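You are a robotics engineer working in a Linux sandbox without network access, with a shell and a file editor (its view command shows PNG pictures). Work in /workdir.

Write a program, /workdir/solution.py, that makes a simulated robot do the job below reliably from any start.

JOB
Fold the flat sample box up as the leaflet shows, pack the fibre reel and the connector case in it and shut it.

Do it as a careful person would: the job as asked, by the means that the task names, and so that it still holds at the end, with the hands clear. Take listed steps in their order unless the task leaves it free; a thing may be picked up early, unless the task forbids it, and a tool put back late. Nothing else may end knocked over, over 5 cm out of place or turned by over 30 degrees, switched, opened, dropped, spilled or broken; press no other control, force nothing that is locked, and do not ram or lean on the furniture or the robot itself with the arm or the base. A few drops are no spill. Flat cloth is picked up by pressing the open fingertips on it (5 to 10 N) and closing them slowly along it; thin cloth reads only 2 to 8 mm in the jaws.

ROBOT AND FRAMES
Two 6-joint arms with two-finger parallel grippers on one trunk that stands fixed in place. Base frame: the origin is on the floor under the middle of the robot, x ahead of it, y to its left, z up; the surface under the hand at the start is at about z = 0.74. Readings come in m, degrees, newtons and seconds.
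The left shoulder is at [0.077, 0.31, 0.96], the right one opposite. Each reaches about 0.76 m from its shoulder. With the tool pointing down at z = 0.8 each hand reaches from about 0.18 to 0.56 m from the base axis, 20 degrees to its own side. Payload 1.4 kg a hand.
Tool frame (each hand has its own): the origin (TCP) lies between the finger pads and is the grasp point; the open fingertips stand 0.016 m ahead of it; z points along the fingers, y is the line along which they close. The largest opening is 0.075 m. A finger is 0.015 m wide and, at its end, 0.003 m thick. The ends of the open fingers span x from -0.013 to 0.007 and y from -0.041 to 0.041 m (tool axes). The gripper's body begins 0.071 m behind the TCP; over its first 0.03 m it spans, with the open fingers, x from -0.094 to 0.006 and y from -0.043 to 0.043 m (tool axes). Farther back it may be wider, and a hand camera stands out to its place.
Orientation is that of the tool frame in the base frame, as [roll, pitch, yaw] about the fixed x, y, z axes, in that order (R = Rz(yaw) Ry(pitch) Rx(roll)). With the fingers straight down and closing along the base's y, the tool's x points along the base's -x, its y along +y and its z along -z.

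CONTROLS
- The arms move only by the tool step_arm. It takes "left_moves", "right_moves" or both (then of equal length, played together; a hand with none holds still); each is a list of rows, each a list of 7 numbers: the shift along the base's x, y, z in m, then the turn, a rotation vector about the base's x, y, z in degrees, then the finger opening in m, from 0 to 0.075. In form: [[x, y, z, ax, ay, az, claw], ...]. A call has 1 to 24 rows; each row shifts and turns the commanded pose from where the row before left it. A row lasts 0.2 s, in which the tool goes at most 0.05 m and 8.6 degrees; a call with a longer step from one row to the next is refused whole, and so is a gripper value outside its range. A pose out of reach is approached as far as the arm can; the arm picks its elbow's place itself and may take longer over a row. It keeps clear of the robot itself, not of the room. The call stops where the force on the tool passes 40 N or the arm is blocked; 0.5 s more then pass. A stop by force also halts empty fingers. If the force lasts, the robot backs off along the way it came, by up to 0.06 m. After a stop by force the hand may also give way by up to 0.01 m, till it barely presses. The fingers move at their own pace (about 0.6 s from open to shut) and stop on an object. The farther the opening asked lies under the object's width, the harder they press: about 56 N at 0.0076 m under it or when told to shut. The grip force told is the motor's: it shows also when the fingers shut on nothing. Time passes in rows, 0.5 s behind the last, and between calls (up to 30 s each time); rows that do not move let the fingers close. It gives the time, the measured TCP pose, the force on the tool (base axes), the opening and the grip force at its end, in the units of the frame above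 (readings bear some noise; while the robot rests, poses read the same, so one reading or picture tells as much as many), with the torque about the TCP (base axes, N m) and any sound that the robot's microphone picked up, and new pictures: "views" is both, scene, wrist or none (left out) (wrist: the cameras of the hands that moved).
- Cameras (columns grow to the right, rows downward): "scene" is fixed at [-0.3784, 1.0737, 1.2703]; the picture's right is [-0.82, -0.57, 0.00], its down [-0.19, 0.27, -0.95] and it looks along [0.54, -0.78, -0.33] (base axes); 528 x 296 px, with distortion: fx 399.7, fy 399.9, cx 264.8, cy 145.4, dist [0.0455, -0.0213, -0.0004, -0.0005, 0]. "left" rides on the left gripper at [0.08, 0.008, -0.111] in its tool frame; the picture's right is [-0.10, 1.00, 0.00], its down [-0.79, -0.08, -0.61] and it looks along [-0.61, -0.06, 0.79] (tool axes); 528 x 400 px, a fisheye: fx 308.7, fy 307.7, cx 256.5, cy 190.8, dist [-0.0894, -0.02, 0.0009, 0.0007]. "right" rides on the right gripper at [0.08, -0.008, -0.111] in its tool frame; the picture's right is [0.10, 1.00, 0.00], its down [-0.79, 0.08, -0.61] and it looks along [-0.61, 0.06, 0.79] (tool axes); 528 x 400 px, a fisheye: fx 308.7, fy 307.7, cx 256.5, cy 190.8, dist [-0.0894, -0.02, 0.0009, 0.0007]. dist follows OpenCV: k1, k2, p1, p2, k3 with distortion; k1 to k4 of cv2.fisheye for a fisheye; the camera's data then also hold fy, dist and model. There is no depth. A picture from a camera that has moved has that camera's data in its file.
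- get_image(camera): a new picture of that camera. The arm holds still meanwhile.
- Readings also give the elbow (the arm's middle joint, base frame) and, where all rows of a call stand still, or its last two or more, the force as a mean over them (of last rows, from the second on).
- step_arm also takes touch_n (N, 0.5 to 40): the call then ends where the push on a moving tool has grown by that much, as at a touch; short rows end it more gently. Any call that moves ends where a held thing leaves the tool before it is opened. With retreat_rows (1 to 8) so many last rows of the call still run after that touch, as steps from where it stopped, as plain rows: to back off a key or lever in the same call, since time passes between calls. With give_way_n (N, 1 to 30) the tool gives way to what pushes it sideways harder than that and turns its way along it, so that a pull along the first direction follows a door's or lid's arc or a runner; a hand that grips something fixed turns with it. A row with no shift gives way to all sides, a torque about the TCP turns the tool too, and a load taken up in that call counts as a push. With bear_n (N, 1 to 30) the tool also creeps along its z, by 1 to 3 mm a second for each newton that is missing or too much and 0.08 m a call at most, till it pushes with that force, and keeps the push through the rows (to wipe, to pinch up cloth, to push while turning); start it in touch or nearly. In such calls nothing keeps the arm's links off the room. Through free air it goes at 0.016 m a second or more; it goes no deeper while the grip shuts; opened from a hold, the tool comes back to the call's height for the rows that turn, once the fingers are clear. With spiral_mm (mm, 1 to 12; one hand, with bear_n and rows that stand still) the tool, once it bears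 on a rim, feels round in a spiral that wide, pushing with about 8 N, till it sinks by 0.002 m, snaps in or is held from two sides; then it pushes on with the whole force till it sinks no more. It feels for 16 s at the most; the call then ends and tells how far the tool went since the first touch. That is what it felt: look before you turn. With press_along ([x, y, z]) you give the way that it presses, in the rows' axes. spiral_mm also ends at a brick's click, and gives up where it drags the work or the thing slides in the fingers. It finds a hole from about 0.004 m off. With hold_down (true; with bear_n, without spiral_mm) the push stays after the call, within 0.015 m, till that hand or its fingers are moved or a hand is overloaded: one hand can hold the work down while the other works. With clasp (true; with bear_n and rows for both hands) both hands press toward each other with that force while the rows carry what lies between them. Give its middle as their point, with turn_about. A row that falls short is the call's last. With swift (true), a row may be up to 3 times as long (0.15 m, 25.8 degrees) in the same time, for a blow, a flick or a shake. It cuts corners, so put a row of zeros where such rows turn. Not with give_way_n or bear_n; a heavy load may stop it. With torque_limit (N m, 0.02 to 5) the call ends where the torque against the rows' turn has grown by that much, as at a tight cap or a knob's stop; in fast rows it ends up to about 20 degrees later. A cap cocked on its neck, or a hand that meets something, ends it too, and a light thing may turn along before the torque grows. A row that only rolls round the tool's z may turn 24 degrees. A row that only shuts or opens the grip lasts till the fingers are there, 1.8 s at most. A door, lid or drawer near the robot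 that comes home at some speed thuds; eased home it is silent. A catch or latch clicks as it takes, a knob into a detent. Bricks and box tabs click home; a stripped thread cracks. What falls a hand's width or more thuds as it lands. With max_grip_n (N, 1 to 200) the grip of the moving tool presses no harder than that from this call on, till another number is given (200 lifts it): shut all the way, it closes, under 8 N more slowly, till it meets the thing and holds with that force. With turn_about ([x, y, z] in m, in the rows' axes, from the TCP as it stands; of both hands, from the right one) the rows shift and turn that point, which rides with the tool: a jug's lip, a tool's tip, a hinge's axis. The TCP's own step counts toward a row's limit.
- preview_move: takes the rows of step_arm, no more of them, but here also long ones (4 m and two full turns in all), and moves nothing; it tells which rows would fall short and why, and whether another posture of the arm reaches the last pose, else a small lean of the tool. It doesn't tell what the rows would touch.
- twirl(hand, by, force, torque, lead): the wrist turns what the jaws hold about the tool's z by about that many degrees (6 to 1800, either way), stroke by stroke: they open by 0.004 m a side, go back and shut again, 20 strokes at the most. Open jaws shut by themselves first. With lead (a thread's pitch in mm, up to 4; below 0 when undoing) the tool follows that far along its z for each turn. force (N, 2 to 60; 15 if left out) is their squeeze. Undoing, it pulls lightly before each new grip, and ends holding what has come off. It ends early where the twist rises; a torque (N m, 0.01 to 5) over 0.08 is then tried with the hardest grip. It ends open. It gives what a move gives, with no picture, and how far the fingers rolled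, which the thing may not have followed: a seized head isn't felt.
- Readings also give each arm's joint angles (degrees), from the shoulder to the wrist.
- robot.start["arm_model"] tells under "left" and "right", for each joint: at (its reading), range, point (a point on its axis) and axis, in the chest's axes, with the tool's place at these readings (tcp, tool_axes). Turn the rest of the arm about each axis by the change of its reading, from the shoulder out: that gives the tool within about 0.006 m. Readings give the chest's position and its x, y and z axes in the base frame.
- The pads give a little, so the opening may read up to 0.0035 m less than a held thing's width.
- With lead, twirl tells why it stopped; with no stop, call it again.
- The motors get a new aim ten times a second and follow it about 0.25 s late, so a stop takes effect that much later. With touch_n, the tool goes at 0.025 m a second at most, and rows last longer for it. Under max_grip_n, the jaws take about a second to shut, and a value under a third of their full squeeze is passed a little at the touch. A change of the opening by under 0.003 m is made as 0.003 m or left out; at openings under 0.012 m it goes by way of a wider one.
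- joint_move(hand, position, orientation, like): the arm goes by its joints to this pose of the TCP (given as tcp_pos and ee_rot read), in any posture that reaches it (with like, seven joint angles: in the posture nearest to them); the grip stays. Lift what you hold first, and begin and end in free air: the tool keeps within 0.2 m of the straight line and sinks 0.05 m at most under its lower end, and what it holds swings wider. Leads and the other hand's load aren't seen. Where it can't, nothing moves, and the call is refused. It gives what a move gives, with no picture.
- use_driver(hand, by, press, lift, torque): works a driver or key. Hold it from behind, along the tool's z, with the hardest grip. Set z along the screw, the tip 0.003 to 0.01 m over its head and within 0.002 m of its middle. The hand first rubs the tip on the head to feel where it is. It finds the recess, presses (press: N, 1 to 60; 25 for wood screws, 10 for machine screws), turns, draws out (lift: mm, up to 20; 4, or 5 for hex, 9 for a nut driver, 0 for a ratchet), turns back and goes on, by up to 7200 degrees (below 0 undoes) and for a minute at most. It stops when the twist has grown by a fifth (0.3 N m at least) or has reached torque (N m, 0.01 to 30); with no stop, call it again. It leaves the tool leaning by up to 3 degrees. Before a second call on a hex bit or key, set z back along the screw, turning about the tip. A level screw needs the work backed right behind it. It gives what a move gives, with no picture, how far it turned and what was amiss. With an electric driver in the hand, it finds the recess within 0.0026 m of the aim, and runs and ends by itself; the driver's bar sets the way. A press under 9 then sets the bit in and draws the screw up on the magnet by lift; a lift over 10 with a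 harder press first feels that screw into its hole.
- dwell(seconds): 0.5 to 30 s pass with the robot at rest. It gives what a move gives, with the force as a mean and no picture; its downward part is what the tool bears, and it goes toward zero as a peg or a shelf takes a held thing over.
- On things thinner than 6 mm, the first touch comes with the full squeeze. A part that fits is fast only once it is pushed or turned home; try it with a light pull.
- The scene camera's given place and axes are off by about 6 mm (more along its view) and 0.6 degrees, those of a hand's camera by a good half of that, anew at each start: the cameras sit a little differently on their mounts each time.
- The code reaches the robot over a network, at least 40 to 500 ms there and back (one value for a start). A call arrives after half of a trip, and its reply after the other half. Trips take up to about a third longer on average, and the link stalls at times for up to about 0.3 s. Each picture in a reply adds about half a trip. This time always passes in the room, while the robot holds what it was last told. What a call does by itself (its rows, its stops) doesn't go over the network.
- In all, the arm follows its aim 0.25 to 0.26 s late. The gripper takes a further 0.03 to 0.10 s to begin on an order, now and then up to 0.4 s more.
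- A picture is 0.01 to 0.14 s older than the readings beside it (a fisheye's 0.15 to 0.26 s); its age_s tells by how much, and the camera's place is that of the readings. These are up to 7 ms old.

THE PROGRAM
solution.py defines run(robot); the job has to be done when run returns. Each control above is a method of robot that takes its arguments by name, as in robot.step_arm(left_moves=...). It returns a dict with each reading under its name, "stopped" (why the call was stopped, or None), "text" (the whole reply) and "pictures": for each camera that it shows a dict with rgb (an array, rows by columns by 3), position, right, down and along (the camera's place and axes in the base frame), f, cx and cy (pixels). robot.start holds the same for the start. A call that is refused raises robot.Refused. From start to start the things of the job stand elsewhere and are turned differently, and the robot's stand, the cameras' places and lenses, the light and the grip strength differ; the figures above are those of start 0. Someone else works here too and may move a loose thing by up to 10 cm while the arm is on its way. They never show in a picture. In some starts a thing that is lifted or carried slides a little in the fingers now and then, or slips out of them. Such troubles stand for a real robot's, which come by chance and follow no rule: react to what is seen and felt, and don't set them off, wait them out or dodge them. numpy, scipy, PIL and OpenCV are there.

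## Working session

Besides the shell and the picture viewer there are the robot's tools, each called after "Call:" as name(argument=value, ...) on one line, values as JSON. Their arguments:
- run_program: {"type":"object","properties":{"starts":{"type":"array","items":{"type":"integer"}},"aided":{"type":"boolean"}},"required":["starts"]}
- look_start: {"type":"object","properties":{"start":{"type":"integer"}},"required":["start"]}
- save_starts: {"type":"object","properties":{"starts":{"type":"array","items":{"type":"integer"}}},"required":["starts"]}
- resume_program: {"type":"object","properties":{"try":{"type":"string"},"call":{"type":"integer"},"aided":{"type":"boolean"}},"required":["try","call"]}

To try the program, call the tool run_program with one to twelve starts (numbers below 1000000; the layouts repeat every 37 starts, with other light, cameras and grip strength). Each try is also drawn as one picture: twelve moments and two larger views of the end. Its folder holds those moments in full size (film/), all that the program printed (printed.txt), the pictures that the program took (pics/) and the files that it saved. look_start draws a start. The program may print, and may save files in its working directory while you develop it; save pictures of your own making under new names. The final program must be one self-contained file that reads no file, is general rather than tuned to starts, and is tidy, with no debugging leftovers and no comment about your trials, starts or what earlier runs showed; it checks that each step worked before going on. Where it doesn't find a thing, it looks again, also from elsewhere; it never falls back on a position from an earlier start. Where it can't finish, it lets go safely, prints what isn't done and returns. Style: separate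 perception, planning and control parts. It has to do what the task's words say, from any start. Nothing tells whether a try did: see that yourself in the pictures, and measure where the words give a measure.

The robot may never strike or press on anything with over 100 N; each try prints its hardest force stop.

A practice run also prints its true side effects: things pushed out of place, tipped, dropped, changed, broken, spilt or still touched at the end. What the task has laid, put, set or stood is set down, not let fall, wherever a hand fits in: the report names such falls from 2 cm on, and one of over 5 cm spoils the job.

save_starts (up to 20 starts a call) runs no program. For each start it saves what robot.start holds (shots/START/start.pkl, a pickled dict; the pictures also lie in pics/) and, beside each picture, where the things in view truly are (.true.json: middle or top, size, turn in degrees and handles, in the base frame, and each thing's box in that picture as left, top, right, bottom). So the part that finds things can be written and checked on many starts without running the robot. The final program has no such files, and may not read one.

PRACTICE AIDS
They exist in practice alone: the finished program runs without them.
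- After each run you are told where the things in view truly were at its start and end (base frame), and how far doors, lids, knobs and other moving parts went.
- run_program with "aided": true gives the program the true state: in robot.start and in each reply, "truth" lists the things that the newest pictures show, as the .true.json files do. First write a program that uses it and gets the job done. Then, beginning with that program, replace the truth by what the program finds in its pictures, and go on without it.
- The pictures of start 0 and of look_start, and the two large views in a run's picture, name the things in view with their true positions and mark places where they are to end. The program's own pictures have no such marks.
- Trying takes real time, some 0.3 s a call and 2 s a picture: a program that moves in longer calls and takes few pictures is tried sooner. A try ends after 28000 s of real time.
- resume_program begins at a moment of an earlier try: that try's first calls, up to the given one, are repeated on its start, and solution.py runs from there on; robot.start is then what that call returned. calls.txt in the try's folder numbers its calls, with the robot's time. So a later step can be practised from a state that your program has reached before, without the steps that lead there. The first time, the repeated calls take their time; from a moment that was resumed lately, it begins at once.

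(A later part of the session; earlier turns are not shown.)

```bash
cd /workdir; cat src/60_plan.py src/64_steps.py
```

```text
# ---------------------------------------------------------------------------
# Planning
# ---------------------------------------------------------------------------

HOVER = 0.06        # height from which the hands come down on their work
HOPELESS = -0.02   # leeway below which an option is not judged any further
AMPLE = 0.015       # leeway beyond which more is of no use


def stance(camera_side, lean=0, roll=0):
    """Tool orientation, fingers down. camera_side is the heading of the tool's x in degrees;
    lean tips the hand toward its camera, roll toward its +y finger."""
    return rz(camera_side) @ rx(180) @ ry(-lean) @ rx(roll)


def tilted(direction, angle, camera_side):
    """Tool orientation with the hand tipped by an angle toward a heading."""
    return turn(rz(direction)[:, 1], np.radians(angle)) @ stance(camera_side)


def placed(point, rotation, at=(0, 0, TIP)):
    """Tool pose that puts its point `at` on a point."""
    return frame(np.asarray(point) - rotation @ at, rotation)


def lowest_corner(rotation):
    """The point of the shut fingertips that meets a level surface."""
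    corners = np.array(list(product((-0.005, 0.007), (-0.003, 0.003), [TIP])))
    weights = np.exp(-(corners - corners[0]) @ rotation[2] / 0.0004)
    return weights @ corners / weights.sum()


def other(hand):
    return HANDS[hand == "left"]


def rest_pose(hand):
    return frame((0.31, 0.38 if hand == "left" else -0.38, 0.93), stance(180))


class Room:
    """Frames on the table's near edge and on the leaflet's foot, with x pointing away from the robot."""

    def __init__(self, edge, leaflet):
        self.edge, self.leaflet = edge, leaflet

    def inside(self, point):
        """How far a point lies inside the table's edge."""
        return (point - self.edge[:3, 3]) @ self.edge[:3, 0]

    def leaflet_gap(self, balls):
        x, y, z = apply(inv(self.leaflet), balls[:, :3]).T
        sides = np.array([0.47 * z - 0.88 * x, abs(y) - 0.215, z - 0.27])
        return (norm(np.maximum(sides, 0), axis=0) + np.minimum(sides.max(0), 0) - balls[:, 3]).min()


class Item:
    """A thing to be packed: a block or a disc at a pose on the table."""

    SIZES = {"reel": np.array([0.054, 0.054, 0.026]), "case": np.array([0.081, 0.047, 0.024])}

    def __init__(self, name, pose):
        self.name, self.pose, self.size = name, pose, self.SIZES[name]

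    def gap(self, balls):
        local = carried(inv(self.pose), balls)
        return gap_to_block(local, self.size * (-0.5, -0.5, 0), self.size * (0.5, 0.5, 1))

    def balls(self, pose):
        """Balls that fill the item at a pose."""
        if self.name == "reel":
            spots = [0.015 * rz(angle)[:2, 0] for angle in range(0, 360, 60)]
        else:
            spots = product((-0.031, -0.01, 0.01, 0.031), (-0.014, 0.014))
        return carried(pose, np.array([(x, y, 0.012, 0.012) for x, y in spots]))

    def gap_to_outline(self, points):
        """Distance in plan to the convex outline of some points."""
        borders = ConvexHull(points[:, :2]).equations
        reach = 0.027 if self.name == "reel" else abs(borders[:, :2] @ self.pose[:2, :2]) @ self.size[:2] / 2
        return (borders[:, :2] @ self.pose[:2, 3] + borders[:, 2] - reach).max()


class Reach:
    """What one hand would do at some goals: its leeway and the room that its arm would take."""

    def __init__(self, hand, leeway, balls=None, sent=None, share=1.0, stretch=0.0):
        self.hand, self.leeway, self.balls, self.sent = hand, leeway, balls, sent
        self.share, self.stretch = share, stretch

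    def leeway_to(self, reach):
        return min(gap_between(self.balls, reach.balls) - 0.008, gap_between(self.sent, reach.sent) - 0.02)


class Planner:
    """Chooses stances and ways that keep clear of the robot, the room, the box and the items.
    The poses of packed items are in the box's frame."""

    def __init__(self, rig, room, box):
        self.rig, self.room, self.box = rig, room, box
        self.items, self.packed = {}, {}

    def leeway(self, balls, sent, box, touched):
        gaps = [gap_to_block(sent, *BODY_BLOCKS.transpose(1, 0, 2)[:, :, None]) - 0.02,
                self.room.leaflet_gap(balls) - 0.012,
                (balls[BULK, 2] - balls[BULK, 3]).min() - TABLE_Z - 0.004,
                box.gap(balls[BULK]), 2 * box.gap(balls[FINGERS], touched)]
        gaps += [item.gap(balls) for name, item in self.items.items() if name not in touched]
        return min(gaps + [2 * item.gap(carried(inv(box.pose), balls)) + 0.005 for item in self.packed.values()])

    def reach(self, hand, goals, box=None, touched=()):
        """Judge goals for one hand; `touched` names what its fingers are meant to meet."""
        model, leeway, share = self.rig.model(hand), 1.0, 1.0
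        joints = []
        for goal in goals:
            joints.append(model.joints(goal.pose))
            leeway = min(leeway, 0.0015 * (joint_room(joints[-1]) - 2))
            if leeway < 0:
                return Reach(hand, leeway - 0.05)
        hovering = [model.joints(frame(HOVER * UP) @ goal.pose) for goal in goals[:1] + goals[1:][-1:]]
        leeway = min(leeway, 0.003 * (min(map(joint_room, hovering)) - 1))
        balls, guarded = [], []
        for goal, q in zip(goals, joints):
            strain, given = strain_for(hand, q, goal.wrench)
            balls.append(model.hull(q, goal.width))
            sent = hull(hand, q + strain, goal.width)
            guarded += [sent[GUARDED], hull(hand, q, 0)[GUARDED]]
            leeway = min(leeway, 0.003 * joint_room(q + strain),
                         self.leeway(balls[-1], sent, goal.box or box or self.box, touched))
            share = min(share, given)
            if leeway < HOPELESS:
                return Reach(hand, leeway)
        guarded += [hull(hand, q, 0)[GUARDED] for q in hovering if len(goals) > 1]
        stretch = max(0, 60 - np.degrees(min(q[2] for q in joints)))
        return Reach(hand, leeway, np.concatenate(balls), np.concatenate(guarded), share, stretch)

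    def standing(self, hand, q, width):
        """The room that a hand takes in free air."""
        return Reach(hand, 1.0, self.rig.model(hand).hull(q, width), hull(hand, q, width)[GUARDED])

    def parked(self, hand):
        """The room that a hand takes where it is."""
        servo = self.rig.servos[hand]
        here = self.standing(hand, servo.q, servo.width)
        here.sent = np.r_[here.sent, hull(hand, servo.q + servo.strain, servo.width)[GUARDED]]
        return here

    @staticmethod
    def worth(reach, cost, beside=None):
        leeway = reach.leeway
        if beside is not None and reach.balls is not None:
            leeway = min(leeway, reach.leeway_to(beside))
        return min(leeway, AMPLE) + 3 * min(leeway, 0) - cost

    def ranked(self, hand, options, box=None, touched=(), beside=None):
        """Options (anything with key goals and a cost) as (worth, option, reach), best first."""
        judged = [(option, self.reach(hand, option.keys(), box, touched)) for option in options]
        ranking = [(self.worth(reach, option.cost + 0.03 * (1 - reach.share) + option.FINE * reach.stretch, beside),
                    option, reach) for option, reach in judged]
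        return sorted(ranking, key=lambda entry: -entry[0])

    def best_pair(self, firsts, seconds, cost=lambda a, b: 0):
        """The best two options, one from each ranking, that can be carried out side by side."""
        best = (-np.inf, None, None)
        for worth_a, a, reach_a in firsts:
            for worth_b, b, reach_b in seconds:
                bound = min(worth_a, worth_b) + 0.3 * max(worth_a, worth_b) - cost(a, b)
                if bound > best[0] and reach_a.balls is not None and reach_b.balls is not None:
                    apart = reach_a.leeway_to(reach_b)
                    worth = bound + min(apart - AMPLE, 0) + 3 * min(apart, 0)
                    if worth > best[0]:
                        best = (worth, a, b)
        return best

    def viewpoints(self, hand, focus, groups, stances):
        """Poses from which a hand's camera looks at a focus, as (share seen of some groups of points,
        goal, joint angles). A stance is (camera side, lean, roll, distance)."""
        rig, beside, found = self.rig, self.parked(other(hand)), []
        lens = rig.first_pictures[hand]
        for camera, lean, roll, distance in stances:
            goal = Goal(placed(focus, stance(camera, lean, roll), (-0.008, 0, distance)), rig.servos[hand].width)
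            q = rig.model(hand).joints(goal.pose)
            if joint_room(q) < 4:
                continue
            here = self.standing(hand, q, goal.width)
            if min(self.leeway(here.balls, here.balls, self.box, ()), here.leeway_to(beside)) < 0.012:
                continue
            view = inv(rig.camera(hand, q))
            balls = carried(view, np.r_[here.balls, beside.balls])
            balls = balls[norm(balls[:, :3], axis=1) > balls[:, 3] + 0.03]
            shares = []
            for points in groups:
                points = apply(view, points)
                along = balls[:, :3] @ (points / norm(points, axis=1)[:, None]).T
                hit = (along > 0) & ((balls[:, :3] ** 2).sum(1)[:, None] - along ** 2 < balls[:, 3:] ** 2)
                shares.append((lens.shows(lens.project(points), 14) & ~(hit & (along < norm(points, axis=1))).any(0)).mean())
            found.append((np.mean(shares), goal, q))
        return found

    def route(self, hand, end, width):
        """Joint angles by way of which a hand gets to the angles `end`, and the leeway that they lack."""
        model, start = self.rig.model(hand), self.rig.servos[hand].aim
        beside = self.parked(other(hand))

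        def raised(q, height):
            pose = model.tool(q)
            inward = np.r_[sided(hand, frame(JOINT_POINTS[0]))[:2, 3] - pose[:2, 3], 0]
            higher = [model.joints(frame(height * UP + share * inward) @ pose) for share in (0, 0.07, 0.15)]
            return next((angles for angles in higher if joint_room(angles) > 1), q)

        def free(q):
            here = self.standing(hand, q, width)
            balls = here.balls
            return min(self.leeway(balls, balls, self.box, ()), self.box.gap(balls), here.leeway_to(beside),
                       (balls[FINGERS, 2] - balls[FINGERS, 3]).min() - TABLE_Z)

        def lack(way):
            joints = spread_out([start, *way, end], np.radians(4))
            tips = np.array([model.tool(q)[:3, 3] for q in joints])
            wanted = np.minimum(ends + 0.25 * cdist(tips, tips[[0, -1]]) - 0.003, 0.02).min(1)
            return max(need - free(q) for need, q in zip(wanted, joints))

        ends = np.array([free(start), free(end)])
        rest = model.joints(rest_pose(hand))
        ways = [[]] + [[raised(start, height), raised(end, height)] for height in (0.05, 0.11, 0.17)]
        for height in (0.04, 0.12):
            first, last = raised(start, height), raised(end, height)
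            ways += [[first, np.r_[first[:5], last[5]], last], [first, np.r_[last[:5], first[5]], last],
                     [first, np.r_[rest[:5], first[5]], np.r_[rest[:5], last[5]], last]]
        best = ([], np.inf)
        for way in ways:
            best = min(best, (way + [end], lack(way)), key=lambda entry: entry[1])
            if best[1] <= 0:
                break
        return best[0], max(best[1], -ends[1])


GOOD = 0.012            # worth of a plan that needs no bettering


class Plan:
    """A stroke of one hand, with the hold that the other hand keeps meanwhile."""

    def __init__(self, worth=-1.0, stroke=None, hold=None):
        self.worth, self.stroke, self.hold = worth, stroke, hold
        self.rock = self.horn = None

    def spring(self, box):
        """Tell the holds on the lid how far it stands off the table until they press it."""
        for hold in (self.rock, self.hold):
            local = apply(inv(box.rocked().pose @ box.motions["lid"]), hold.spot) if hold else (0, 0)
            if local[1] > LID_Y:
                hold.sprung = box.on("lid", *local[:2]) - hold.spot
        return self


class Tactics:
    """Plans the steps of the folding: which hand does what, and where the box has to lie for it."""

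    def __init__(self, planner):
        self.planner = planner

    def together(self, box, strokes, touched, spots, press, slack, present=None, hands=HANDS, held=("lid",)):
        """The best stroke and hold, by either hand; `slack` is how far aside the hold may be."""
        planner, best = self.planner, Plan()
        spots = [spot for spot in spots if planner.room.inside(spot) > 0.02]

        def cost(stroke, hold):
            return 0.3 * max(0, abs(apply(inv(stroke.crease), hold.spot)[1]) - slack)

        for hand in hands:
            firsts = planner.ranked(hand, strokes(hand), box, touched)[:8]
            if firsts and 1.3 * firsts[0][0] > best.worth and firsts[0][0] > -0.02 and spots:
                seconds = planner.ranked(other(hand), Hold.options(other(hand), spots, press), box, held)[:30]
                if present and present.hand != hand:
                    seconds += [(worth + 0.004, *rest) for worth, *rest in planner.ranked(other(hand), [present], box, held)]
                best = max(best, Plan(*planner.best_pair(firsts, seconds, cost)), key=lambda plan: plan.worth)
        return best

    def level_stroke(self, way, box, name, touched, slack, present, spots=None, press=15.0, hands=HANDS, **details):
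        length, width, alongs, levers, asides = FOLDS[kind(name)]
        spots = spots or [apply(box.crease(name, aside), (lever, 0, CARD / 2)) for lever in levers for aside in asides]

        def strokes(hand):
            return [option for along in alongs
                    for option in way.options(hand, box.crease(name, along), length, CREASE_MOMENT * width, **details)]

        return self.together(box, strokes, touched, spots, press, slack, present, hands)

    def prise(self, box, name, present=None):
        plan = self.level_stroke(Prise, box, name, ["lid", "flap"], 0.015, present, press=14)
        if plan.stroke and self.planner.room.inside(apply(plan.stroke.crease, (-plan.stroke.length, 0, 0))) < 0.025:
            return Plan()
        return plan

    def lift(self, box, name, present=None):
        return self.level_stroke(Lift, box, name, ["lid", "flap"], 0.05, present)

    def pinch(self, box, name, present=None):
        """A pinch. A panel of the floor is first raised off the table by a press on the lid.
        The front wall is taken by the inner wall, and the floor is held while it is turned up."""
        length, _, alongs, levers, asides = FOLDS[kind(name)]
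        panel, root, touched = ("inner", 0.0498, ["rim", "inner"]) if name == "front" else (name, 0, [])
        rocks = PANELS[name][0] == "floor"
        lying = box.sagged().rocked() if rocks else box

        def strokes(hand):
            return [option for along in alongs for option in Pinch.options(
                hand, box.crease(panel, along), length - root,
                start=box.angle(panel), root=root, rocking=lying.pose @ inv(box.pose))]

        if not rocks:
            return max((Plan(*self.planner.ranked(hand, strokes(hand), box, [name, "lid"])[0][:2]) for hand in HANDS),
                       key=lambda plan: plan.worth)
        hands = ["right" if box.pose[1, 1] > 0 else "left"]
        spots = [lying.on("lid", x, y) for x in (-0.04, 0, 0.04) for y in (0.16, 0.19)]
        plan = self.together(box, strokes, [name] + touched, spots, 6, 1.0, None, hands)
        plan.rock, plan.hold = plan.hold, None
        if plan.stroke and root:
            hand, spots = plan.rock.hand, [box.point(x, y) for x in asides for y in (-0.01, 0.02)]
            beside = self.planner.reach(plan.stroke.hand, plan.stroke.keys()[3:], box, [name] + touched)
            worth, plan.hold, _ = self.planner.ranked(hand, Hold.options(hand, spots, 12), box, ["lid"], beside)[0]
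            plan.worth = min(plan.worth, worth + 0.004)
        return plan.spring(box)

    @staticmethod
    def laid(box, name):
        """The box as it lies when the parent of a panel is pressed onto the table."""
        return box.sagged().rocked() if PANELS[name][0] == "lid" else box

    def sweep(self, box, name, present=None):
        touched = [name] + [child for child, panel in PANELS.items() if panel[0] == name]
        return self.level_stroke(Sweep, self.laid(box, name), name, touched, 0.09, present).spring(box)

    def roll(self, box, name, present=None):
        spots = [box.point(x, y) for x in (-0.035, 0, 0.035) for y in (0.03, 0.05)]
        touched = ["front", "rim", "inner", ("front ear", 1), ("front ear", -1)]
        return self.level_stroke(Roll, box, name, touched, 0.06, present, spots, 12)

    def lid_strokes(self, way, hand, box):
        _, width, alongs, _, _ = FOLDS["back"]
        length = WALL + 0.005 if way is Raise else 0.085
        return [option for along in alongs for option in way.options(
            hand, box.crease("back", along), length, CREASE_MOMENT * width, box=box)]

    def raise_back(self, box, name, present=None):
        spots = [box.point(x, y) for x in (-0.035, 0, 0.035) for y in (-0.015, 0.01)]
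        return self.together(box.folded({"back": 90, "lid": 35}), lambda hand: self.lid_strokes(Raise, hand, box),
                             BACK_PARTS + SIDES, spots, 13, 0.09, present, held=[])

    def shut(self, box, name, present=None):
        planner, hand = self.planner, "left" if box.pose[1, 1] > 0 else "right"
        if box.angle("back") < 20:
            box = box.folded({"back": 35, "lid": 32})
        horns = [option for along in (0, -0.025, 0.025) for option in Shoehorn.options(other(hand), box.crease("back", along))]
        worth, stroke, horn = planner.best_pair(
            planner.ranked(hand, self.lid_strokes(Shut, hand, box), box, BACK_PARTS + SIDES)[:10],
            planner.ranked(other(hand), horns, box, FRONT_PARTS + BACK_PARTS)[:10],
            lambda a, b: 0.15 * norm(a.crease[:3, 3] - b.crease[:3, 3]) + 0.05 * abs(apply(inv(box.pose), b.crease[:3, 3])[0]))
        plan = Plan(max(worth, -1), stroke, horn and horn.hold())
        plan.horn = horn
        return plan

    def tuck(self, box, name, present=None):
        crease = box.folded({("side", name[1]): 85}).crease(name, -0.012 * name[1])
        spots = [box.point(x, y) for x in (-0.04, 0.04) for y in [-0.04, 0.04] + [-0.145] * (box.angle("front") < 5)]
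        spots += [box.point(x, 0.1) for x in (-0.04, 0.04) if box.angle("back") < 5]
        return self.together(box, lambda hand: Tuck.options(hand, crease, 0.04, CREASE_MOMENT * 0.038),
                             [name, ("side", name[1])], spots, 12, 1.0, present)

    def worth(self, box, steps, enough):
        """The worth of the poorest of some steps (planning method, panel), if it is above `enough`."""
        least = 1.0
        for method, name in steps:
            least = min(least, method(box, name).worth)
            if least <= enough:
                break
        return least

    def clearance(self, box):
        """How far the box keeps from the leaflet and the robot."""
        points = np.pad(box.corners(), ((0, 0), (0, 1)))
        gaps = [self.planner.room.leaflet_gap(points), gap_to_block(points, *BODY_BLOCKS[1])]
        high = points[points[:, 2] > TABLE_Z + 0.03]
        gaps += [gap_to_block(high, BODY_BLOCKS[0][0] - 0.03 * UP, BODY_BLOCKS[0][1])] if len(high) else []
        return min(gaps)

    def room_for(self, box):
        """How far the box keeps from all things around and from falling off the table."""
        room, corners = self.planner.room, box.corners()
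        gaps = [self.clearance(box), room.inside(box.middle()) - 0.03]
        return min(gaps + [item.gap_to_outline(corners) for item in self.planner.items.values()])

    def way_to(self, box, pose):
        """Poses of the box on its way to another pose."""
        middle = frame(apply(inv(box.pose), box.middle()) * (1, 1, 0))
        count = int(max(norm(pose[:3, 3] - box.pose[:3, 3]) / 0.02,
                        np.degrees(abs(wrap(heading(pose) - heading(box.pose)))) / 5)) + 2
        return [blend(box.pose @ middle, pose @ middle, t) @ inv(middle) for t in np.linspace(0, 1, count)]

    @staticmethod
    def walls(box):
        """The walls by which the box can be taken."""
        walls = [("side", s) for s in (1, -1) if 35 < box.angle(("side", s)) < 110]
        return walls + ["front"] * (box.angle("rim") + box.angle("inner") > 160)

    def mover(self, box, pose):
        """The best way to bring the box to a pose: by a standing wall if there is one, else by dragging."""
        planner, poses = self.planner, self.way_to(box, pose)
        walls = self.walls(box)
        clear = min(self.room_for(box.at(on_way)) for on_way in poses)
        if clear < min(0.012, self.room_for(box) - 0.003):
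            return -1.0, None
        if walls:
            ranking = [self.carries(hand, [option for wall in walls for option in Carry.options(hand, box, wall, poses)], box)[0]
                       for hand in HANDS]
            return max(ranking, key=lambda entry: entry[0])[:2]
        turning = abs(wrap(heading(pose) - heading(box.pose))) > 0.02
        spots = [(0, 0.05), (0, 0), (0, 0.095)]
        if turning:
            spots = list(product((-0.104, 0.104), [-0.1, 0.098] + [0.2] * (box.angle("lid") < 3)))
        paths = [np.array([apply(on_way, (*spot, CARD)) for on_way in poses]) for spot in spots]
        paths = [path for path in paths if planner.room.inside(path).min() > 0.02]
        left, right = (planner.ranked(hand, Drag.options(hand, paths), box)[:25] for hand in HANDS)
        if turning:
            worth, *drags = planner.best_pair(left, right, lambda a, b: 0.05 * max(0, 0.3 - norm(a.spot - b.spot)))
        else:
            worth, *drags = max(left + right, key=lambda entry: entry[0], default=(-1, None))[:2]
        return max(worth, -1), Slide(poses, *drags)

    def carries(self, hand, options, box):
        return self.planner.ranked(hand, options, box, SIDES + ["front", "rim", "inner"])

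    def square(self, box, name, present=None):
        """A grip on a wall that sets it upright."""
        ranking = [self.carries(hand, Carry.options(hand, box, name, [box.pose]), box)[0] for hand in HANDS]
        return Plan(*max(ranking, key=lambda entry: entry[0])[:2])

    def place_for(self, box, steps, focus):
        """Where the box should lie for some steps, as the move that brings it there (None to stay)."""
        best = (self.worth(box, steps, -1) + 0.002 + min(0, self.room_for(box) - 0.01), None)
        yaw = heading(box.pose)
        yaws = [np.pi * round(yaw / np.pi) + np.radians(off) for off in (0, 22, -22, 45, -45, 68, -68)]
        if not self.walls(box):
            yaws = [yaw] + [each for each in yaws if abs(each - yaw) > 0.15]
        poses = [on_table(x, y, yaw) @ frame((-focus[0], -focus[1], 0))
                 for yaw in yaws for x in np.arange(0.26, 0.52, 0.03) for y in (-0.12, -0.05, 0.02, 0.09, 0.16, 0.23)]

        def effort(pose):
            x, y, _ = apply(pose, (*focus, 0))
            return (0.01 * norm(pose[:3, 3] - box.pose[:3, 3]) + 0.02 * np.hypot(x - 0.38, 0.5 * (y - 0.02))
                    + 0.005 * abs(np.sin(heading(pose))) + 0.002 * (not self.walls(box) and abs(wrap(heading(pose) - yaw)) > 0.02))

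        for pose in sorted(poses, key=effort):
            if best[0] > GOOD - effort(pose):
                break
            room = self.room_for(box.at(pose))
            if room > 0.012:
                loss = effort(pose) + 0.3 * max(0, 0.03 - room)
                worth = self.worth(box.at(pose), steps, best[0] + loss) - loss
                if worth > best[0]:
                    ease, move = self.mover(box, pose)
                    if min(worth, ease + 0.004) > best[0]:
                        best = (min(worth, ease + 0.004), move)
        return best

    def transfer(self, box, item, targets):
        """The best way to bring an item to one of some (pose, cost) targets."""
        planner, ranking = self.planner, []
        for hand in HANDS:
            grasps = [Transfer(hand, item, grasp, item.pose, cost) for grasp, cost in Transfer.grasps(item)]
            grasps = [entry[1] for entry in planner.ranked(hand, grasps, box, [item.name])[:8] if entry[0] > -0.03]
            options = [Transfer(hand, item, each.grasp, target, each.cost + cost) for each in grasps for target, cost in targets]
            ranking += planner.ranked(hand, options, box, [item.name])
        best, tried = Plan(-0.05), []
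        vias = [None] + [box.point(*(0.17 * rz(angle)[:2, 0]), 0) for angle in range(0, 360, 45)]
        for worth, move, _ in sorted(ranking, key=lambda entry: -entry[0]):
            rotation = (move.target @ move.grasp)[:3, :3]
            if worth > best.worth + 0.004 and len(tried) < 10 and all(norm(rotation - each) > 0.5 for each in tried):
                tried.append(rotation)
                for via in vias:
                    cost, way = self.carrying_way(box, move, via, worth - best.worth - 0.001)
                    if way:
                        best, move.way = Plan(worth - cost, move), way
        return best

    def places_in(self, box, item):
        """Where an item may lie in the box: along one of its walls, and opposite to what is in it already."""
        spots = np.array([(0.036, 0.002), (-0.036, 0.002), (0, 0.032), (0, -0.029)])
        for packed in self.planner.packed.values():
            spots = spots[[np.argmin(spots @ packed.pose[:2, 3])]]
        return [(box.pose @ frame((x, y, CARD), rz(angle)), 0.002 * (x == 0)) for x, y in spots
                for angle in (range(0, 360, 30) if item.name == "reel" else (90, 270) if x else (0, 180))]

    def pack(self, box, name, present=None):
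        """The way of an item into a box whose lid does not stand between them."""
        item = self.planner.items[name]
        x, y, _ = apply(inv(box.pose), item.pose[:3, 3])
        return Plan() if y > 0.8 * abs(x) else self.transfer(box, item, self.places_in(box, item))

    def draw_near(self, item):
        """The best way to slide an item toward the right shoulder by a press on its top; None if there is none."""
        planner, options = self.planner, []
        toward = np.degrees(np.arctan2(-0.3 - item.pose[1, 3], 0.06 - item.pose[0, 3]))
        ends = [apply(item.pose, (x * item.size[0], 0, item.size[2])) for x in ((-0.25, 0.25) if item.name == "case" else (0,))]
        for swerve, length in product((0, 30, -30, 60, -60), (0.12, 0.08)):
            shift = length * rz(toward + swerve)[:, 0]
            loads = np.concatenate([item.balls(frame(share * shift) @ item.pose) for share in np.linspace(0.2, 1, 5)])
            gaps = [each.gap(loads) for each in planner.items.values() if each is not item]
            if min(gaps + [planner.box.gap(loads), planner.room.inside(item.pose[:3, 3] + shift) - 0.05]) > 0.01:
                options += [Drag("right", max(ends, key=lambda end: end @ shift) + np.outer((0, 1), shift), tilted(toward, angle, toward + camera),
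                                 0.0001 * (angle + abs(swerve)) - 0.1 * length)
                            for angle, camera in product((10, 25, 35, 43), (0, 90, -90, 180))]
        return next((drag for worth, drag, _ in planner.ranked("right", options, None, [item.name]) if worth > -0.03), None)

    def carrying_way(self, box, move, via, limit):
        """Poses on which an item is carried as low as can be, and their cost; no poses if that passes a limit."""
        planner, item, model = self.planner, move.item, self.planner.rig.model(move.hand)
        ends = [item.pose[:3, 3] * (1, 1, 0), move.target[:3, 3] * (1, 1, 0)]
        points = spread_out(np.array(ends[:1] + [via * (1, 1, 0)] + ends[1:] if via is not None else ends), 0.015)
        poses = [frame(point + TABLE_Z * UP, blend(item.pose, move.target, min(t, 1))[:3, :3])
                 for point, t in zip(points, np.linspace(0, 1.6, len(points)))]

        def clear(pose, height):
            q = model.joints(move.goal(pose, 0, height).pose)
            if joint_room(q) < 1:
                return False
            hand, load = model.hull(q, item.size[1]), item.balls(frame(height * UP) @ pose)
            gaps = [planner.leeway(hand, hand, box, [item.name]), box.gap(load), planner.room.leaflet_gap(load)]
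            gaps += [each.gap(carried(inv(box.pose), load)) for each in planner.packed.values()]
            return min(gaps + [each.gap(load) for each in planner.items.values() if each is not item]) > 0.004

        heights, cost = [], 0.0 if via is None else 0.002
        for pose in poses[::-1]:
            heights.append(next((height for height in (0.014, 0.04, 0.056, 0.09) if clear(pose, height)), 9))
            cost += 0.02 * max(0, heights[-1] - 0.056) + 0.002 * (planner.room.inside(pose[:3, 3]) < 0.02)
            if cost > limit:
                return cost, []
        heights = maximum_filter1d(heights[::-1], 5)
        joints = [model.joints(move.goal(pose, 0, height).pose) for pose, height in zip(poses, heights)]
        if min(map(joint_room, joints)) < 0.5 or abs(np.diff(joints, axis=0)).max() > 1.0:
            return cost, []
        return cost, [frame(height * UP) @ pose for pose, height in zip(poses, heights)]
```

```bash
cd /workdir; cat src/20_box.py src/35_track.py
```

```text
# ---------------------------------------------------------------------------
# Model of the box. Box frame: origin on the table under the middle of the floor panel,
# y toward the lid, z up. A sign s (+1 or -1) names the side toward +x or -x.
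# ---------------------------------------------------------------------------

CARD = 0.003
HALF_X, HALF_Y, WALL = 0.0865, 0.0765, 0.043
EAR_Y, LID_Y, FLAP_Y, WING_X, TUCK = 0.0731, 0.1196, 0.2626, 0.0822, 0.035
LID = FLAP_Y - LID_Y


def _panels():
    """name: (parent, point on the crease, axis that folds it up, outline in the flat blank)."""
    def both(half):
        return half + [(-x, y) for x, y in half[::-1]]

    table = {
        "floor": (None, (0, 0), (1, 0, 0), both([(86.5, -76.5), (86.5, 76.5)])),
        "front": ("floor", (0, -76.5), (-1, 0, 0), both([(87.5, -119.5), (87.5, -76.5)])),
        "rim": ("front", (0, -119.5), (-1, 0, 0), both([(84, -126.3), (84, -119.5)])),
        "inner": ("rim", (0, -126.3), (-1, 0, 0), both(
            [(29, -168), (31, -170.8), (63, -170.8), (65, -168), (81.3, -168), (83.5, -126.3)])),
        "back": ("floor", (0, 76.5), (1, 0, 0), both([(86.5, 76.5), (86.5, 119.6)])),
        "lid": ("back", (0, 119.6), (1, 0, 0), both([(82.2, 119.6), (82.2, 262.6)])),
        "flap": ("lid", (0, 262.6), (1, 0, 0), both([(78.5, 262.6), (65, 297.5)])),
    }
    for s in (1, -1):
        def put(name, parent, point, axis, outline):
            table[name, s] = (parent, (s * point[0], point[1]), axis,
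                              [(s * x, y) for x, y in outline][::s])
        put("side", "floor", (86.5, 0), (0, -s, 0),
            [(86.5, -73.1), (129.5, -73.1), (129.5, 73.1), (86.5, 73.1)])
        put("front ear", ("side", s), (108, -73.1), (-1, 0, 0),
            [(89.5, -129), (117, -129), (127.5, -107), (127.5, -73.1), (89.5, -73.1)])
        put("back ear", ("side", s), (108, 73.1), (1, 0, 0),
            [(89.5, 73.1), (127.5, 73.1), (127.5, 103), (117, 124), (89.5, 124)])
        put("wing", "lid", (82.2, 190), (0, -s, 0),
            [(82.2, 124), (92, 129), (102, 138), (110.5, 149.5), (117.2, 163), (117.2, 243.5),
             (82.2, 256)])
    return {name: (parent, np.r_[np.array(point) / 1000, CARD / 2], axis, np.array(outline) / 1000)
            for name, (parent, point, axis, outline) in table.items()}


PANELS = _panels()
SIDES, WINGS, FRONT_EARS, BACK_EARS = ([(name, 1), (name, -1)] for name in ("side", "wing", "front ear", "back ear"))
FRONT_PARTS = ["front", "rim", "inner"] + FRONT_EARS
BACK_PARTS = ["back", "lid", "flap"] + WINGS + BACK_EARS


def panel_poses(folds):
    """Motion of each panel from the flat blank, for crease angles given in degrees."""
    poses = {None: np.eye(4)}
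    for name, (parent, point, axis, _) in PANELS.items():
        angle = folds.get(name, 0)
        poses[name] = poses[parent] @ hinge(point, axis, np.radians(angle)) if angle else poses[parent]
    return poses


def rocking(motions):
    """How the box moves when its lid is pressed onto the table."""
    return frame((0, apply(motions["back"], (0, LID_Y, 0))[1] - LID_Y, 0)) @ inv(motions["lid"])


BENT, RESTING = (13, 21, 44, 79, 103, 128, 145, 168, 173), (0, 7, 20, 39, 52, 67, 82, 94, 101)


def springs_back(angle):
    """The angle at which a crease comes to rest after it has been bent to an angle."""
    return np.interp(angle, BENT, RESTING)


def crease_strain(angle, rest):
    """The share of its full moment with which a crease resists at an angle."""
    return np.clip((angle - rest) / (np.interp(rest, RESTING, BENT) - max(rest, 0)), 0, 1)


def _borders(outline):
    """Half planes (a, b, c) with a x + b y + c <= 0 inside the outline's convex hull."""
    return ConvexHull(outline).equations


BORDERS = {name: _borders(panel[3]) for name, panel in PANELS.items()}


class Box:
    """The box as it is believed to be: its pose and the angles of its creases."""

    def __init__(self, pose, folds=()):
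        self.pose, self.folds = pose, dict(folds)
        self.motions = panel_poses(self.folds)
        self.raised = [name for name, panel in PANELS.items()
                       if (np.c_[panel[3], np.ones(len(panel[3]))] @ (pose @ self.motions[name])[2, [0, 1, 3]]).max()
                       > TABLE_Z + 0.006]

    def at(self, pose):
        """The same box, slid over the table to another pose."""
        box = copy(self)
        box.pose = pose
        return box

    def folded(self, folds):
        return Box(self.pose, {**self.folds, **folds})

    def sagged(self):
        """The box with its creases as they yield to the floor's weight when that hangs from the lid."""
        return self.folded({"lid": 0.8 * self.angle("lid") - 3, "back": self.angle("back") - 2.5})

    def rocked(self):
        """The box as it lies when its lid is pressed onto the table."""
        return Box(self.pose @ rocking(self.motions), self.folds)

    def on(self, name, x, y):
        """Where a point of the flat blank's upper face is, that lies on a panel."""
        return apply(self.pose @ self.motions[name], (x, y, CARD))

    def angle(self, name):
        return float(self.folds.get(name, 0))

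    def point(self, x, y, z=CARD):
        return apply(self.pose, (x, y, z))

    def crease(self, name, along=0):
        """Frame on a crease: x across the parent panel, y along the crease, z out of the parent."""
        parent, point, axis, _ = PANELS[name]
        local = frame(point + along * abs(np.array(axis)), np.array([cross(axis, UP), axis, UP]).T)
        return self.pose @ self.motions[parent] @ local

    def outline(self, name):
        outline = PANELS[name][3]
        return apply(self.pose @ self.motions[name], np.c_[outline, np.full(len(outline), CARD / 2)])

    def corners(self):
        return np.concatenate([self.outline(name) for name in PANELS])

    def middle(self):
        """About the centre of mass."""
        return self.point(0, 0.055, 0)

    def gap(self, balls, ignored=()):
        """Least distance from balls to the panels that stand off the table."""
        least = 1.0
        for name in self.raised:
            if name not in ignored:
                pose = self.pose @ self.motions[name]
                points = (balls[:, :3] - pose[:3, 3]) @ pose[:3, :3]
                beside = (points[:, :2] @ BORDERS[name][:, :2].T + BORDERS[name][:, 2]).max(1)
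                off = np.hypot(np.maximum(beside, 0), points[:, 2] - CARD / 2)
                least = min(least, (off - balls[:, 3]).min() - CARD / 2)
        return least


NAMES = list(PANELS)
CREASES = NAMES[1:]


def _panel_edges():
    """Points round all panels of the flat blank: place, direction, number of the panel, and whether on a cut edge."""
    parts = []
    for number, (name, (parent, _, _, outline)) in enumerate(PANELS.items()):
        ring = np.c_[outline, np.full(len(outline), CARD / 2)]
        points, directions = along_segments(zip(ring, np.roll(ring, -1, 0)), 0.0025, 0.001)
        joined = [each for each in PANELS if each == parent or PANELS[each][0] == name]
        cut = np.min([(points[:, :2] @ BORDERS[each][:, :2].T + BORDERS[each][:, 2]).max(1) for each in joined], axis=0) > 0.0006
        parts.append((points, directions, np.full(len(points), number), cut))
    return [np.concatenate(column) for column in zip(*parts)]


EDGE_POINTS, EDGE_DIRECTIONS, EDGE_PANEL, EDGE_CUT = _panel_edges()
RINGS = [spread_out(np.c_[[*panel[3], panel[3][0]], np.full(len(panel[3]) + 1, CARD / 2)], 0.025) for panel in PANELS.values()]
RING_PANEL = np.concatenate([np.full(len(ring), number) for number, ring in enumerate(RINGS)])
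RING_POINTS, RING_ENDS = np.concatenate(RINGS), np.cumsum([len(ring) for ring in RINGS])[:-1]
ALL_BORDERS = np.array([np.resize(BORDERS[name], (8, 3)) for name in PANELS])


def family(name):
    """The numbers of a panel and of all that hang on it."""
    return [NAMES.index(name)] + [number for child in CREASES if PANELS[child][0] == name for number in family(child)]


def posed(poses, panels, points):
    """Points of the flat blank, each moved with its panel."""
    return np.einsum("nij,nj->ni", poses[panels, :3, :3], points) + poses[panels, :3, 3]


def in_sight(poses, panels, points):
    """Which points no other panel hides; poses and points are in the camera's frame."""
    back = inv(poses)
    eyes, rays = back[:, None, :3, 3], points @ back[:, :3, :3].transpose(0, 2, 1)
    shares = (CARD / 2 - eyes[..., 2]) / (rays[..., 2] + 1e-12)
    crossings = (eyes + shares[..., None] * rays)[..., :2]
    inside = (crossings @ ALL_BORDERS[..., :2].transpose(0, 2, 1) + ALL_BORDERS[:, None, :, 2]).max(-1) < 0.0005
    return ~(inside & (shares > 0) & (shares < 0.995) & (panels != np.arange(len(poses))[:, None])).any(0)


class Sight:
    """What a picture says about the box: where there is card, and where there are edges."""

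    def __init__(self, picture):
        self.picture, self.view = picture, inv(picture.pose)
        rows, columns = np.indices(picture.grey.shape)
        free = picture.shows(np.stack([columns, rows], -1)) & (cv2.dilate(picture.hidden, np.ones((5, 5))) == 0)
        free &= cv2.dilate(np.uint8(picture.blue | picture.yellow), np.ones((7, 7))) == 0
        self.free = cv2.erode(np.float32(free), np.ones((5, 5)))
        self.votes = cv2.resize(np.float32(free * (2 * picture.card - 1)), None, fx=0.5, fy=0.5, interpolation=cv2.INTER_AREA)
        shade = np.log(picture.grey + 0.08)
        slope = cv2.Sobel(shade, -1, 1, 0) ** 2 + cv2.Sobel(shade, -1, 0, 1) ** 2
        rough = np.sqrt(cv2.GaussianBlur(slope, (0, 0), 1.3)) / 8
        usual = np.median(np.r_[rough[free & picture.card], 0.008])
        self.rough = np.log(rough / (0.012 + 1.5 * usual) + 0.3)
        self.edges = np.clip(self.rough, -0.6, 1.2) * self.free

    def silhouette(self, poses, scale):
        pixels = self.picture.project(posed(self.view @ poses, RING_PANEL, RING_POINTS))
        mask = np.zeros([int(scale * size) for size in self.free.shape], np.uint8)
        for ring in np.split(np.int32(8 * (scale * (pixels + 0.5) - 0.5)), RING_ENDS):
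            cv2.fillPoly(mask, [ring], 1, shift=3)
        return mask

    def cover(self, poses):
        """How much card the panels cover, less what else they cover."""
        return cv2.sumElems(self.votes * self.silhouette(poses, 0.5))[0]

    def edge_fit(self, poses, chosen):
        """How well some points of the model's edges lie on edges of the picture; a crease need not show."""
        poses = self.view @ poses
        points = posed(poses, EDGE_PANEL[chosen], EDGE_POINTS[chosen])
        seen = in_sight(poses, EDGE_PANEL[chosen], points)
        pixels, cut = self.picture.project(points[seen]), EDGE_CUT[chosen][seen]
        fits = self.picture.sample(self.edges, pixels)
        taken = np.zeros(self.edges.shape, np.uint8)
        columns, rows = np.clip(np.rint(pixels), 0, np.array(taken.shape[::-1]) - 1).astype(int).T
        taken[rows, columns] = 1
        crowd = cv2.boxFilter(taken, -1, (5, 5), normalize=False)[rows, columns]
        crowd *= np.uint8(np.bincount(rows * 1024 + columns)[rows * 1024 + columns])
        return (np.where(cut, fits, np.maximum(fits, 0)) * np.minimum(1, 1.7 / crowd)).sum()

    def measure(self, poses, reach):
        """Look across the model's edges. Returns for all that are in sight: panel, point of the flat blank,
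        pixel found, direction of the search times its weight, and whether anything was found."""
        picture, local = self.picture, self.view @ poses
        points = posed(local, EDGE_PANEL, EDGE_POINTS)
        directions = np.einsum("nij,nj->ni", local[EDGE_PANEL, :3, :3], EDGE_DIRECTIONS)
        facing = np.sign((local[EDGE_PANEL, :3, 2] * points).sum(1))
        directions *= -facing[:, None]
        outward = np.cross(directions, points / norm(points, axis=1)[:, None])
        outward /= norm(outward, axis=1)[:, None] + 1e-9
        face = CARD / 2 * np.sign((local[EDGE_PANEL, :3, 2] * outward).sum(1))
        rims = EDGE_POINTS + face[:, None] * UP
        beyond = picture.project(posed(local, EDGE_PANEL, rims) + 0.008 * norm(points, axis=1)[:, None] * outward)
        outer = picture.sample(self.silhouette(poses, 1), beyond) == 0
        seen = in_sight(local, EDGE_PANEL, points) & (picture.sample(self.free, picture.project(points)) > 0.9)
        parts = []
        for chosen, flat, image, kind, least, weight in ((seen & outer, rims, picture.warmth, "edge", 0.03, 1.0),
                                                         (seen & ~outer & EDGE_CUT, EDGE_POINTS, -self.rough, "line", 0.1, 0.4)):
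            found, normals, hit = search_across(picture, image, IDENTITY, posed(local, EDGE_PANEL, flat)[chosen],
                                                directions[chosen], reach, kind, least)
            if kind == "line":
                hit &= picture.sample(self.rough, found) > 0.1
            parts.append((EDGE_PANEL[chosen], flat[chosen], found, weight * normals, hit))
        return [np.concatenate(column) for column in zip(*parts)]


class Tracker:
    """Fits the pose of the box and the angles of its creases to pictures, after a move that should have
    turned the box `before` into the `expected` one by working on some creases.

    A state is x, y and heading of the box and then all angles, in mm and degrees. A rocked box lies on its lid."""

    def __init__(self, before, expected, worked, rocked):
        self.sights, self.rocked = [], rocked
        self.prior = self.state_of(expected)
        self.change = np.r_[0, 0, 0, (self.prior - self.state_of(before))[3:]]
        spreads = {name: 3 if abs(expected.angle(name)) > 4 else 1.5 for name in CREASES}
        for name in worked:
            change, parent = abs(expected.angle(name) - before.angle(name)), PANELS[name][0]
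            for each in CREASES:
                if PANELS[each][0] == name or each == parent and abs(expected.angle(each)) > 4:
                    spreads[each] = max(spreads[each], min(change, 10))
            spreads[name] = max(spreads[name], np.clip(change, 6, 15))
        self.spreads = np.array([12, 12, 5, *spreads.values()], float)

    @staticmethod
    def state_of(box):
        return np.r_[1000 * box.pose[:2, 3], np.degrees(heading(box.pose)), [box.angle(name) for name in CREASES]]

    @staticmethod
    def box_of(state):
        return Box(on_table(*state[:2] / 1000, np.radians(state[2])), zip(CREASES, state[3:]))

    def poses(self, state):
        motions = panel_poses(dict(zip(CREASES, state[3:])))
        pose = on_table(*state[:2] / 1000, np.radians(state[2]))
        return (pose @ rocking(motions) if self.rocked else pose) @ np.array([motions[name] for name in NAMES])

    def score(self, state, edges=None):
        poses = self.poses(state)
        score = -6 * np.log1p(((state - self.prior) / self.spreads)[3:] ** 2 / 2).sum()
        for sight in self.sights:
            score += 0.25 * sight.cover(poses) + (0 if edges is None else sight.edge_fit(poses, edges))
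        return score

    def slide(self, state, steps):
        """Shift and turn the box while that makes its outline fit better."""
        moves = np.array([move for move in product((-1, 0, 1), repeat=3) if 0 < np.count_nonzero(move) < 3]) * (1, 1, 0.35)
        best = self.score(state)
        for step in steps:
            for _ in range(12):
                tried = state + np.pad(step * moves, ((0, 0), (0, len(CREASES))))
                scores = [self.score(each) for each in tried]
                if max(scores) <= best:
                    break
                best, state = max(scores), tried[np.argmax(scores)]
        return state

    def scan(self, state, name, span):
        """The state with the best angle of one crease."""
        index = 3 + CREASES.index(name)
        edges = np.isin(EDGE_PANEL, family(name) + [NAMES.index(PANELS[name][0])])
        low, step = (-65 if "ear" in kind(name) else -5), 0.035 / FOLDS.get(kind(name), (0.04,))[0] ** 0.6 * 12
        angles = state[index] + step * np.arange(-(span // step), span // step + 1)
        tried = [np.r_[state[:index], angle, state[index + 1:]] for angle in angles if low < angle < 135 or angle == state[index]]
        return max(tried, key=lambda each: self.score(each, edges))

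    def roam(self):
        """Take the box to have been pushed away from where it was expected."""
        shifts = np.pad(list(product(range(-120, 121, 30), range(-120, 121, 30), (0, -15, 15, -30, 30))), ((0, 0), (0, len(CREASES))))
        likely = sorted(self.prior + shifts, key=self.score)[-4:]
        self.prior = max((self.slide(state, (12, 5)) for state in likely), key=self.score)

    def search(self):
        """Find the state roughly; it may lie anywhere between how the box was before and how it is expected."""
        for sight in self.sights:
            sight.view = inv(sight.picture.pose)
        state = self.slide(self.prior, (12, 5))
        if abs(self.change).max() > 1:
            state = max((state - share * self.change for share in np.arange(-0.2, 1.01, 0.05)),
                        key=lambda each: self.score(each, EDGE_PANEL >= 0))
        for wide, steps in ((8, (5, 2)), (1.2, (2,))):
            state = self.slide(state, steps)
            for name, spread in zip(CREASES, self.spreads[3:]):
                if spread > 2:
                    state = self.scan(state, name, wide * spread)
        return state

    def refine(self, state):
        """Fit the state, and small errors of the cameras' poses, to the edges."""
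        count, scale = len(state), np.r_[0.001, 0.001, 0.001, 0.004, 0.004, 0.004]
        x, views = np.r_[state, np.zeros(6 * len(self.sights))], [inv(sight.picture.pose) for sight in self.sights]
        for reach in (5, 4, 3, 2):
            measures = [sight.measure(self.poses(x[:count]), reach) for sight in self.sights]

            def misfit(x):
                poses, errors = self.poses(x[:count]), []
                for sight, view, error, (panels, points, found, normals, hit) in zip(
                        self.sights, views, x[count:].reshape(-1, 6), measures):
                    sight.view = from_vector(scale * error) @ view
                    errors.append(((sight.picture.project(posed(sight.view @ poses, panels, points)) - found) * normals).sum(1) * hit)
                return np.concatenate(errors)

            for _ in range(2):
                errors = misfit(x)
                slopes = np.array([misfit(x + 0.01 * unit) - errors for unit in np.eye(len(x))]).T / 0.01
                weights = 0.3 / (1 + (errors / (0.25 * reach)) ** 2)
                away = np.r_[x[:count] - self.prior, x[count:]]
                pull = 1 / np.r_[self.spreads ** 2 + away[:count] ** 2 / 3, np.ones(len(x) - count)]
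                doubt = inv(slopes.T * weights @ slopes + np.diag(pull))
                x = x - doubt @ (slopes.T @ (weights * errors) + pull * away)
            errors = misfit(x)
        panels, hits = (np.concatenate([measure[column] for measure in measures]) for column in (0, 4))
        return Fit(self.box_of(x[:count]), dict(zip(CREASES, np.sqrt(np.diag(doubt))[3:])), panels, hits & (abs(errors) < 1))

    def fit(self, picture):
        """The box as it shows in this and the earlier pictures."""
        self.sights.append(Sight(picture))
        fit = self.refine(self.search())
        if fit.quality() < 0.55:
            prior = self.prior
            self.roam()
            elsewhere = self.refine(self.search())
            if elsewhere.quality() > fit.quality() + 0.08:
                return elsewhere
            self.prior = prior
        return fit


class Fit:
    """A box found in pictures: the standard errors of its angles, and which of the edge points sought were there."""

    def __init__(self, box, doubts, panels, fitted):
        self.box, self.doubts, self.panels, self.fitted = box, doubts, panels, fitted

    def quality(self, name="floor"):
        fitted = self.fitted[np.isin(self.panels, family(name))]
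        return fitted.sum() / (len(fitted) + 8)
```

```bash
cd /workdir; grep -n "^class \|^def \|^[A-Z_]* = " src/62_ways.py; sed -n '/^class Hold/,/^class Stroke/p' src/62_ways.py | head -150; cat dev/e4.py
```

```text
1:CREASE_MOMENT = 1.25    # N m for each metre of crease
4:FOLDS = {
14:def kind(name):
18:class Hold:
47:class Drag(Hold):
71:class Slide:
78:class Carry:
101:class Stroke:
148:class Prise(Stroke):
170:class Lift(Stroke):
204:class Pinch(Stroke):
243:class Sweep(Stroke):
268:class Tuck(Stroke):
292:class Roll(Stroke):
341:class Raise(Stroke):
398:class Shut(Stroke):
432:class Shoehorn(Stroke):
472:class Transfer:
class Hold:
    """Shut fingers that press a spot of the card onto the table. Until then the spot stands off by `sprung`."""

    FINE = 0.0001

    def __init__(self, hand, spot, rotation, press, cost=0.0):
        self.hand, self.spot, self.rotation, self.press, self.cost = hand, spot, rotation, press, cost
        self.corner = lowest_corner(rotation)
        self.sprung = np.zeros(3)

    def goal(self, height=0.0, force=(0, 0, 0), sprung=0.0):
        point = self.spot + height * UP + sprung * self.sprung
        return Goal(placed(point, self.rotation, self.corner), 0.0, force, self.corner)

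    def pressing(self, against=(0, 0, 0)):
        """Press, and meet the level part of a force that the other hand puts on the card."""
        along = self.rotation[:, 2] * 0.3 * self.press * max(0, 1 - norm(against) / 3)
        return self.goal(0, (along - against) * (1, 1, 0) - self.press * UP)

    def keys(self):
        return [self.pressing()]

    @classmethod
    def options(cls, hand, spots, press):
        s = 1 if hand == "left" else -1
        for spot, direction, angle, camera in product(spots, (75, 105, 135), (12, 27, 40), (-90, 90, 180)):
            yield cls(hand, spot, tilted(s * direction, angle, s * (direction + camera)), press, 0.0001 * angle)


class Drag(Hold):
    """Fingers that press on a thing and slide it over the table, along a path of points."""

    def __init__(self, hand, path, rotation, cost=0.0):
        super().__init__(hand, path[0], rotation, 8.0, cost)
        self.path = np.asarray(path)

    def sliding(self, share):
        marks = np.linspace(0, 1, len(self.path))
        point, before, after = np.array([np.interp([share, share - 0.05, share + 0.05], marks, axis) for axis in self.path.T]).T
        force = self.press * (0.55 * (after - before) / (norm(after - before) + 0.0003) - UP)
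        return Goal(placed(point, self.rotation, self.corner), 0.0, force, self.corner)

    def keys(self):
        return [self.sliding(share) for share in (0, 0.5, 1)]

    @classmethod
    def options(cls, hand, paths):
        s = 1 if hand == "left" else -1
        for (rank, path), angle, camera in product(enumerate(paths), (3, 15, 28), (90, 135, 180, 225)):
            x, y, _ = np.mean(path, axis=0)
            yield cls(hand, path, tilted(np.degrees(np.arctan2(0.3 * s - y, 0.06 - x)), angle, s * camera), 0.0002 * angle + 0.0005 * rank)


class Slide:
    """One hand that drags the flat box to another pose, or two that also turn it."""

    def __init__(self, poses, *drags):
        self.poses, self.drags = poses, drags


class Carry:
    """Fingers that take a standing wall by its faces and lead the box to another pose."""

    FINE = 0.0002

    def __init__(self, hand, box, grasp, opening, poses, cost=0.0):
        self.hand, self.box, self.grasp, self.opening, self.poses, self.cost = hand, box, grasp, opening, poses, cost

    def goal(self, pose, height=0.0, width=0.0):
        return Goal(frame(height * UP) @ pose @ self.grasp, width)

    def keys(self):
        poses = self.poses[:1] + self.poses[::max(1, len(self.poses) // 3)][1:] + self.poses[-1:]
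        return [Goal(pose @ self.grasp, 0.03 if i else self.opening, box=self.box.at(pose)) for i, pose in enumerate(poses)]

    @classmethod
    def options(cls, hand, box, wall, poses):
        opening = min(OPEN, 0.024 + 2 * WALL * abs(np.cos(np.radians(box.angle(wall)))))
        for along, camera, lean in product((0, -0.04, 0.04), (90, -90), (0, -18, 18)):
            grasp = box.crease(wall, along) @ placed((0.003 * (wall == "front"), 0, 0.02), ry(2) @ stance(camera, lean))
            yield cls(hand, box, inv(box.pose) @ grasp, opening, poses, 0.0002 * abs(lean) + 0.02 * abs(along))


class Stroke:
"""full job in dev with the real tracker; compares with the truth and saves the observations"""
import sys; sys.path.insert(0,'/workdir/dev')
from h import *
import h as H, sol
from dj import TN,tfolds,tpose,titem,fmt,note,state,WATCH
OBS=[];MODE={};CUR={}
SH={k:SHORT[v] for k,v in TN.items()}
def raw(p): return dict(rgb=p.rgb,pose=p.pose,hand=p.hand,focal=p.focal,centre=p.centre,data=p.data,hidden=np.packbits(p.hidden))
def install():
    oi=Tracker.__init__
    def init(s,before,expected,worked,rocked): CUR.update(before=(before.pose,before.folds),prior=(expected.pose,expected.folds),worked=list(worked),rocked=rocked,pics=[],fresh=set());oi(s,before,expected,worked,rocked)
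    Tracker.__init__=init
    of=Tracker.fit
    def fit(s,p): CUR['pics'].append(raw(p));CUR['fresh']|=set(H.SPY.fresh);return of(s,p)
    Tracker.fit=fit
    oo=Lookout.observe
    def observe(s,folds=(),name=None,**k):
        try: return oo(s,folds,name,**k)
        finally:
          if CUR.get('pics') and 'flat sample box' in H.SPY.truth:
            snap('scene') if MODE.get('scene') else 0
            F=CUR['fresh']|set(H.SPY.fresh);b=s.planner.box;t=Box(s.off@tpose(),tfolds())
            OBS.append(dict(CUR,n=H.SPY.n,name=name or next(iter(folds),None),true=(t.pose,t.folds),fresh=F,packed={k:v.pose for k,v in s.planner.packed.items()}));CUR.clear()
            e=1000*(b.pose-t.pose)[:2,3];ey=np.degrees(wrap(heading(b.pose)-heading(t.pose)))
            o=[f"{SH[n]}={t.angle(n):.0f}"+(f"{b.angle(n)-t.angle(n):+.0f}" if abs(b.angle(n)-t.angle(n))>2.5 else '') for n in CREASES if 'flat sample box '+TN[n] in F and (abs(t.angle(n))>2.5 or abs(b.angle(n))>4)]
            print(f'\n[{H.SPY.n}]',*o,t.pose[:2,3].round(3),f'{np.degrees(heading(t.pose)):.0f} err {e[0]:.0f},{e[1]:.0f},{ey:.1f}',end=' ',flush=True)
    Lookout.observe=observe
    old=Lookout.survey
    def survey(s):
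        s.off=IDENTITY
        if 'flat sample box' not in H.SPY.truth: return old(s)
        old(s);T0=tpose();s.off=s.rig.calibration.place()@inv(T0);r=s.planner.room
        print('off',(1000*(s.rig.calibration.place()-T0)[:2,3]).round(1),round(np.degrees(heading(s.off)),1),'edge',r.edge[0,3].round(3),'leaf',r.leaflet[:2,3].round(3),round(np.degrees(heading(r.leaflet))))
    Lookout.survey=survey
install()
def watch_for(f):
    n=getattr(f,'args',[None])[0] if getattr(f,'args',None) else None
    WATCH[:]=[n] if n else {'roll_front':['front','rim','inner'],'raise_back':['back','lid'],'shut':['back','lid','flap'],'fold_side':SIDES}.get(getattr(f,'__name__',''),['lid'])
class Tee:
    def __init__(s): s.f=open('full.txt','w');s.o=sys.stdout
    def write(s,t): s.f.write(t);s.f.flush()
    def flush(s): pass
def go(robot,upto=99,verbose=False):
    out=sys.stdout
    if not verbose: sys.stdout=Tee()
    spy,job,label=begin(robot);t0=time.time();c0=time.process_time();brief=[];spy.maxbad=25
    try:
        if job is None: job=Job(spy);spy.rig=job.rig;label='-1'
        for i,(n,f) in enumerate(job.steps()):
            if i<=int(label): continue
            if i>upto: break
            print(f'\n== {i} {n}');watch_for(f);f();print();job.lookout.pictures=job.lookout.pictures*(i==0);ck(job,str(i));brief=[f'{i}:{spy.n}']
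    except BaseException: traceback.print_exc(limit=-3,file=sys.stdout);brief.append(traceback.format_exc(limit=-1)[-160:])
    finally:
        sys.stdout=out;pickle.dump(OBS,open('obs.pkl','wb'))
        print(*brief,f'bad {spy.nbad} real {time.time()-t0:.0f} cpu {time.process_time()-c0:.0f}')
        if 'flat sample box' in spy.truth: state('end')
        for e in spy.log: e[3].pop('pictures',0)
        finish()
```

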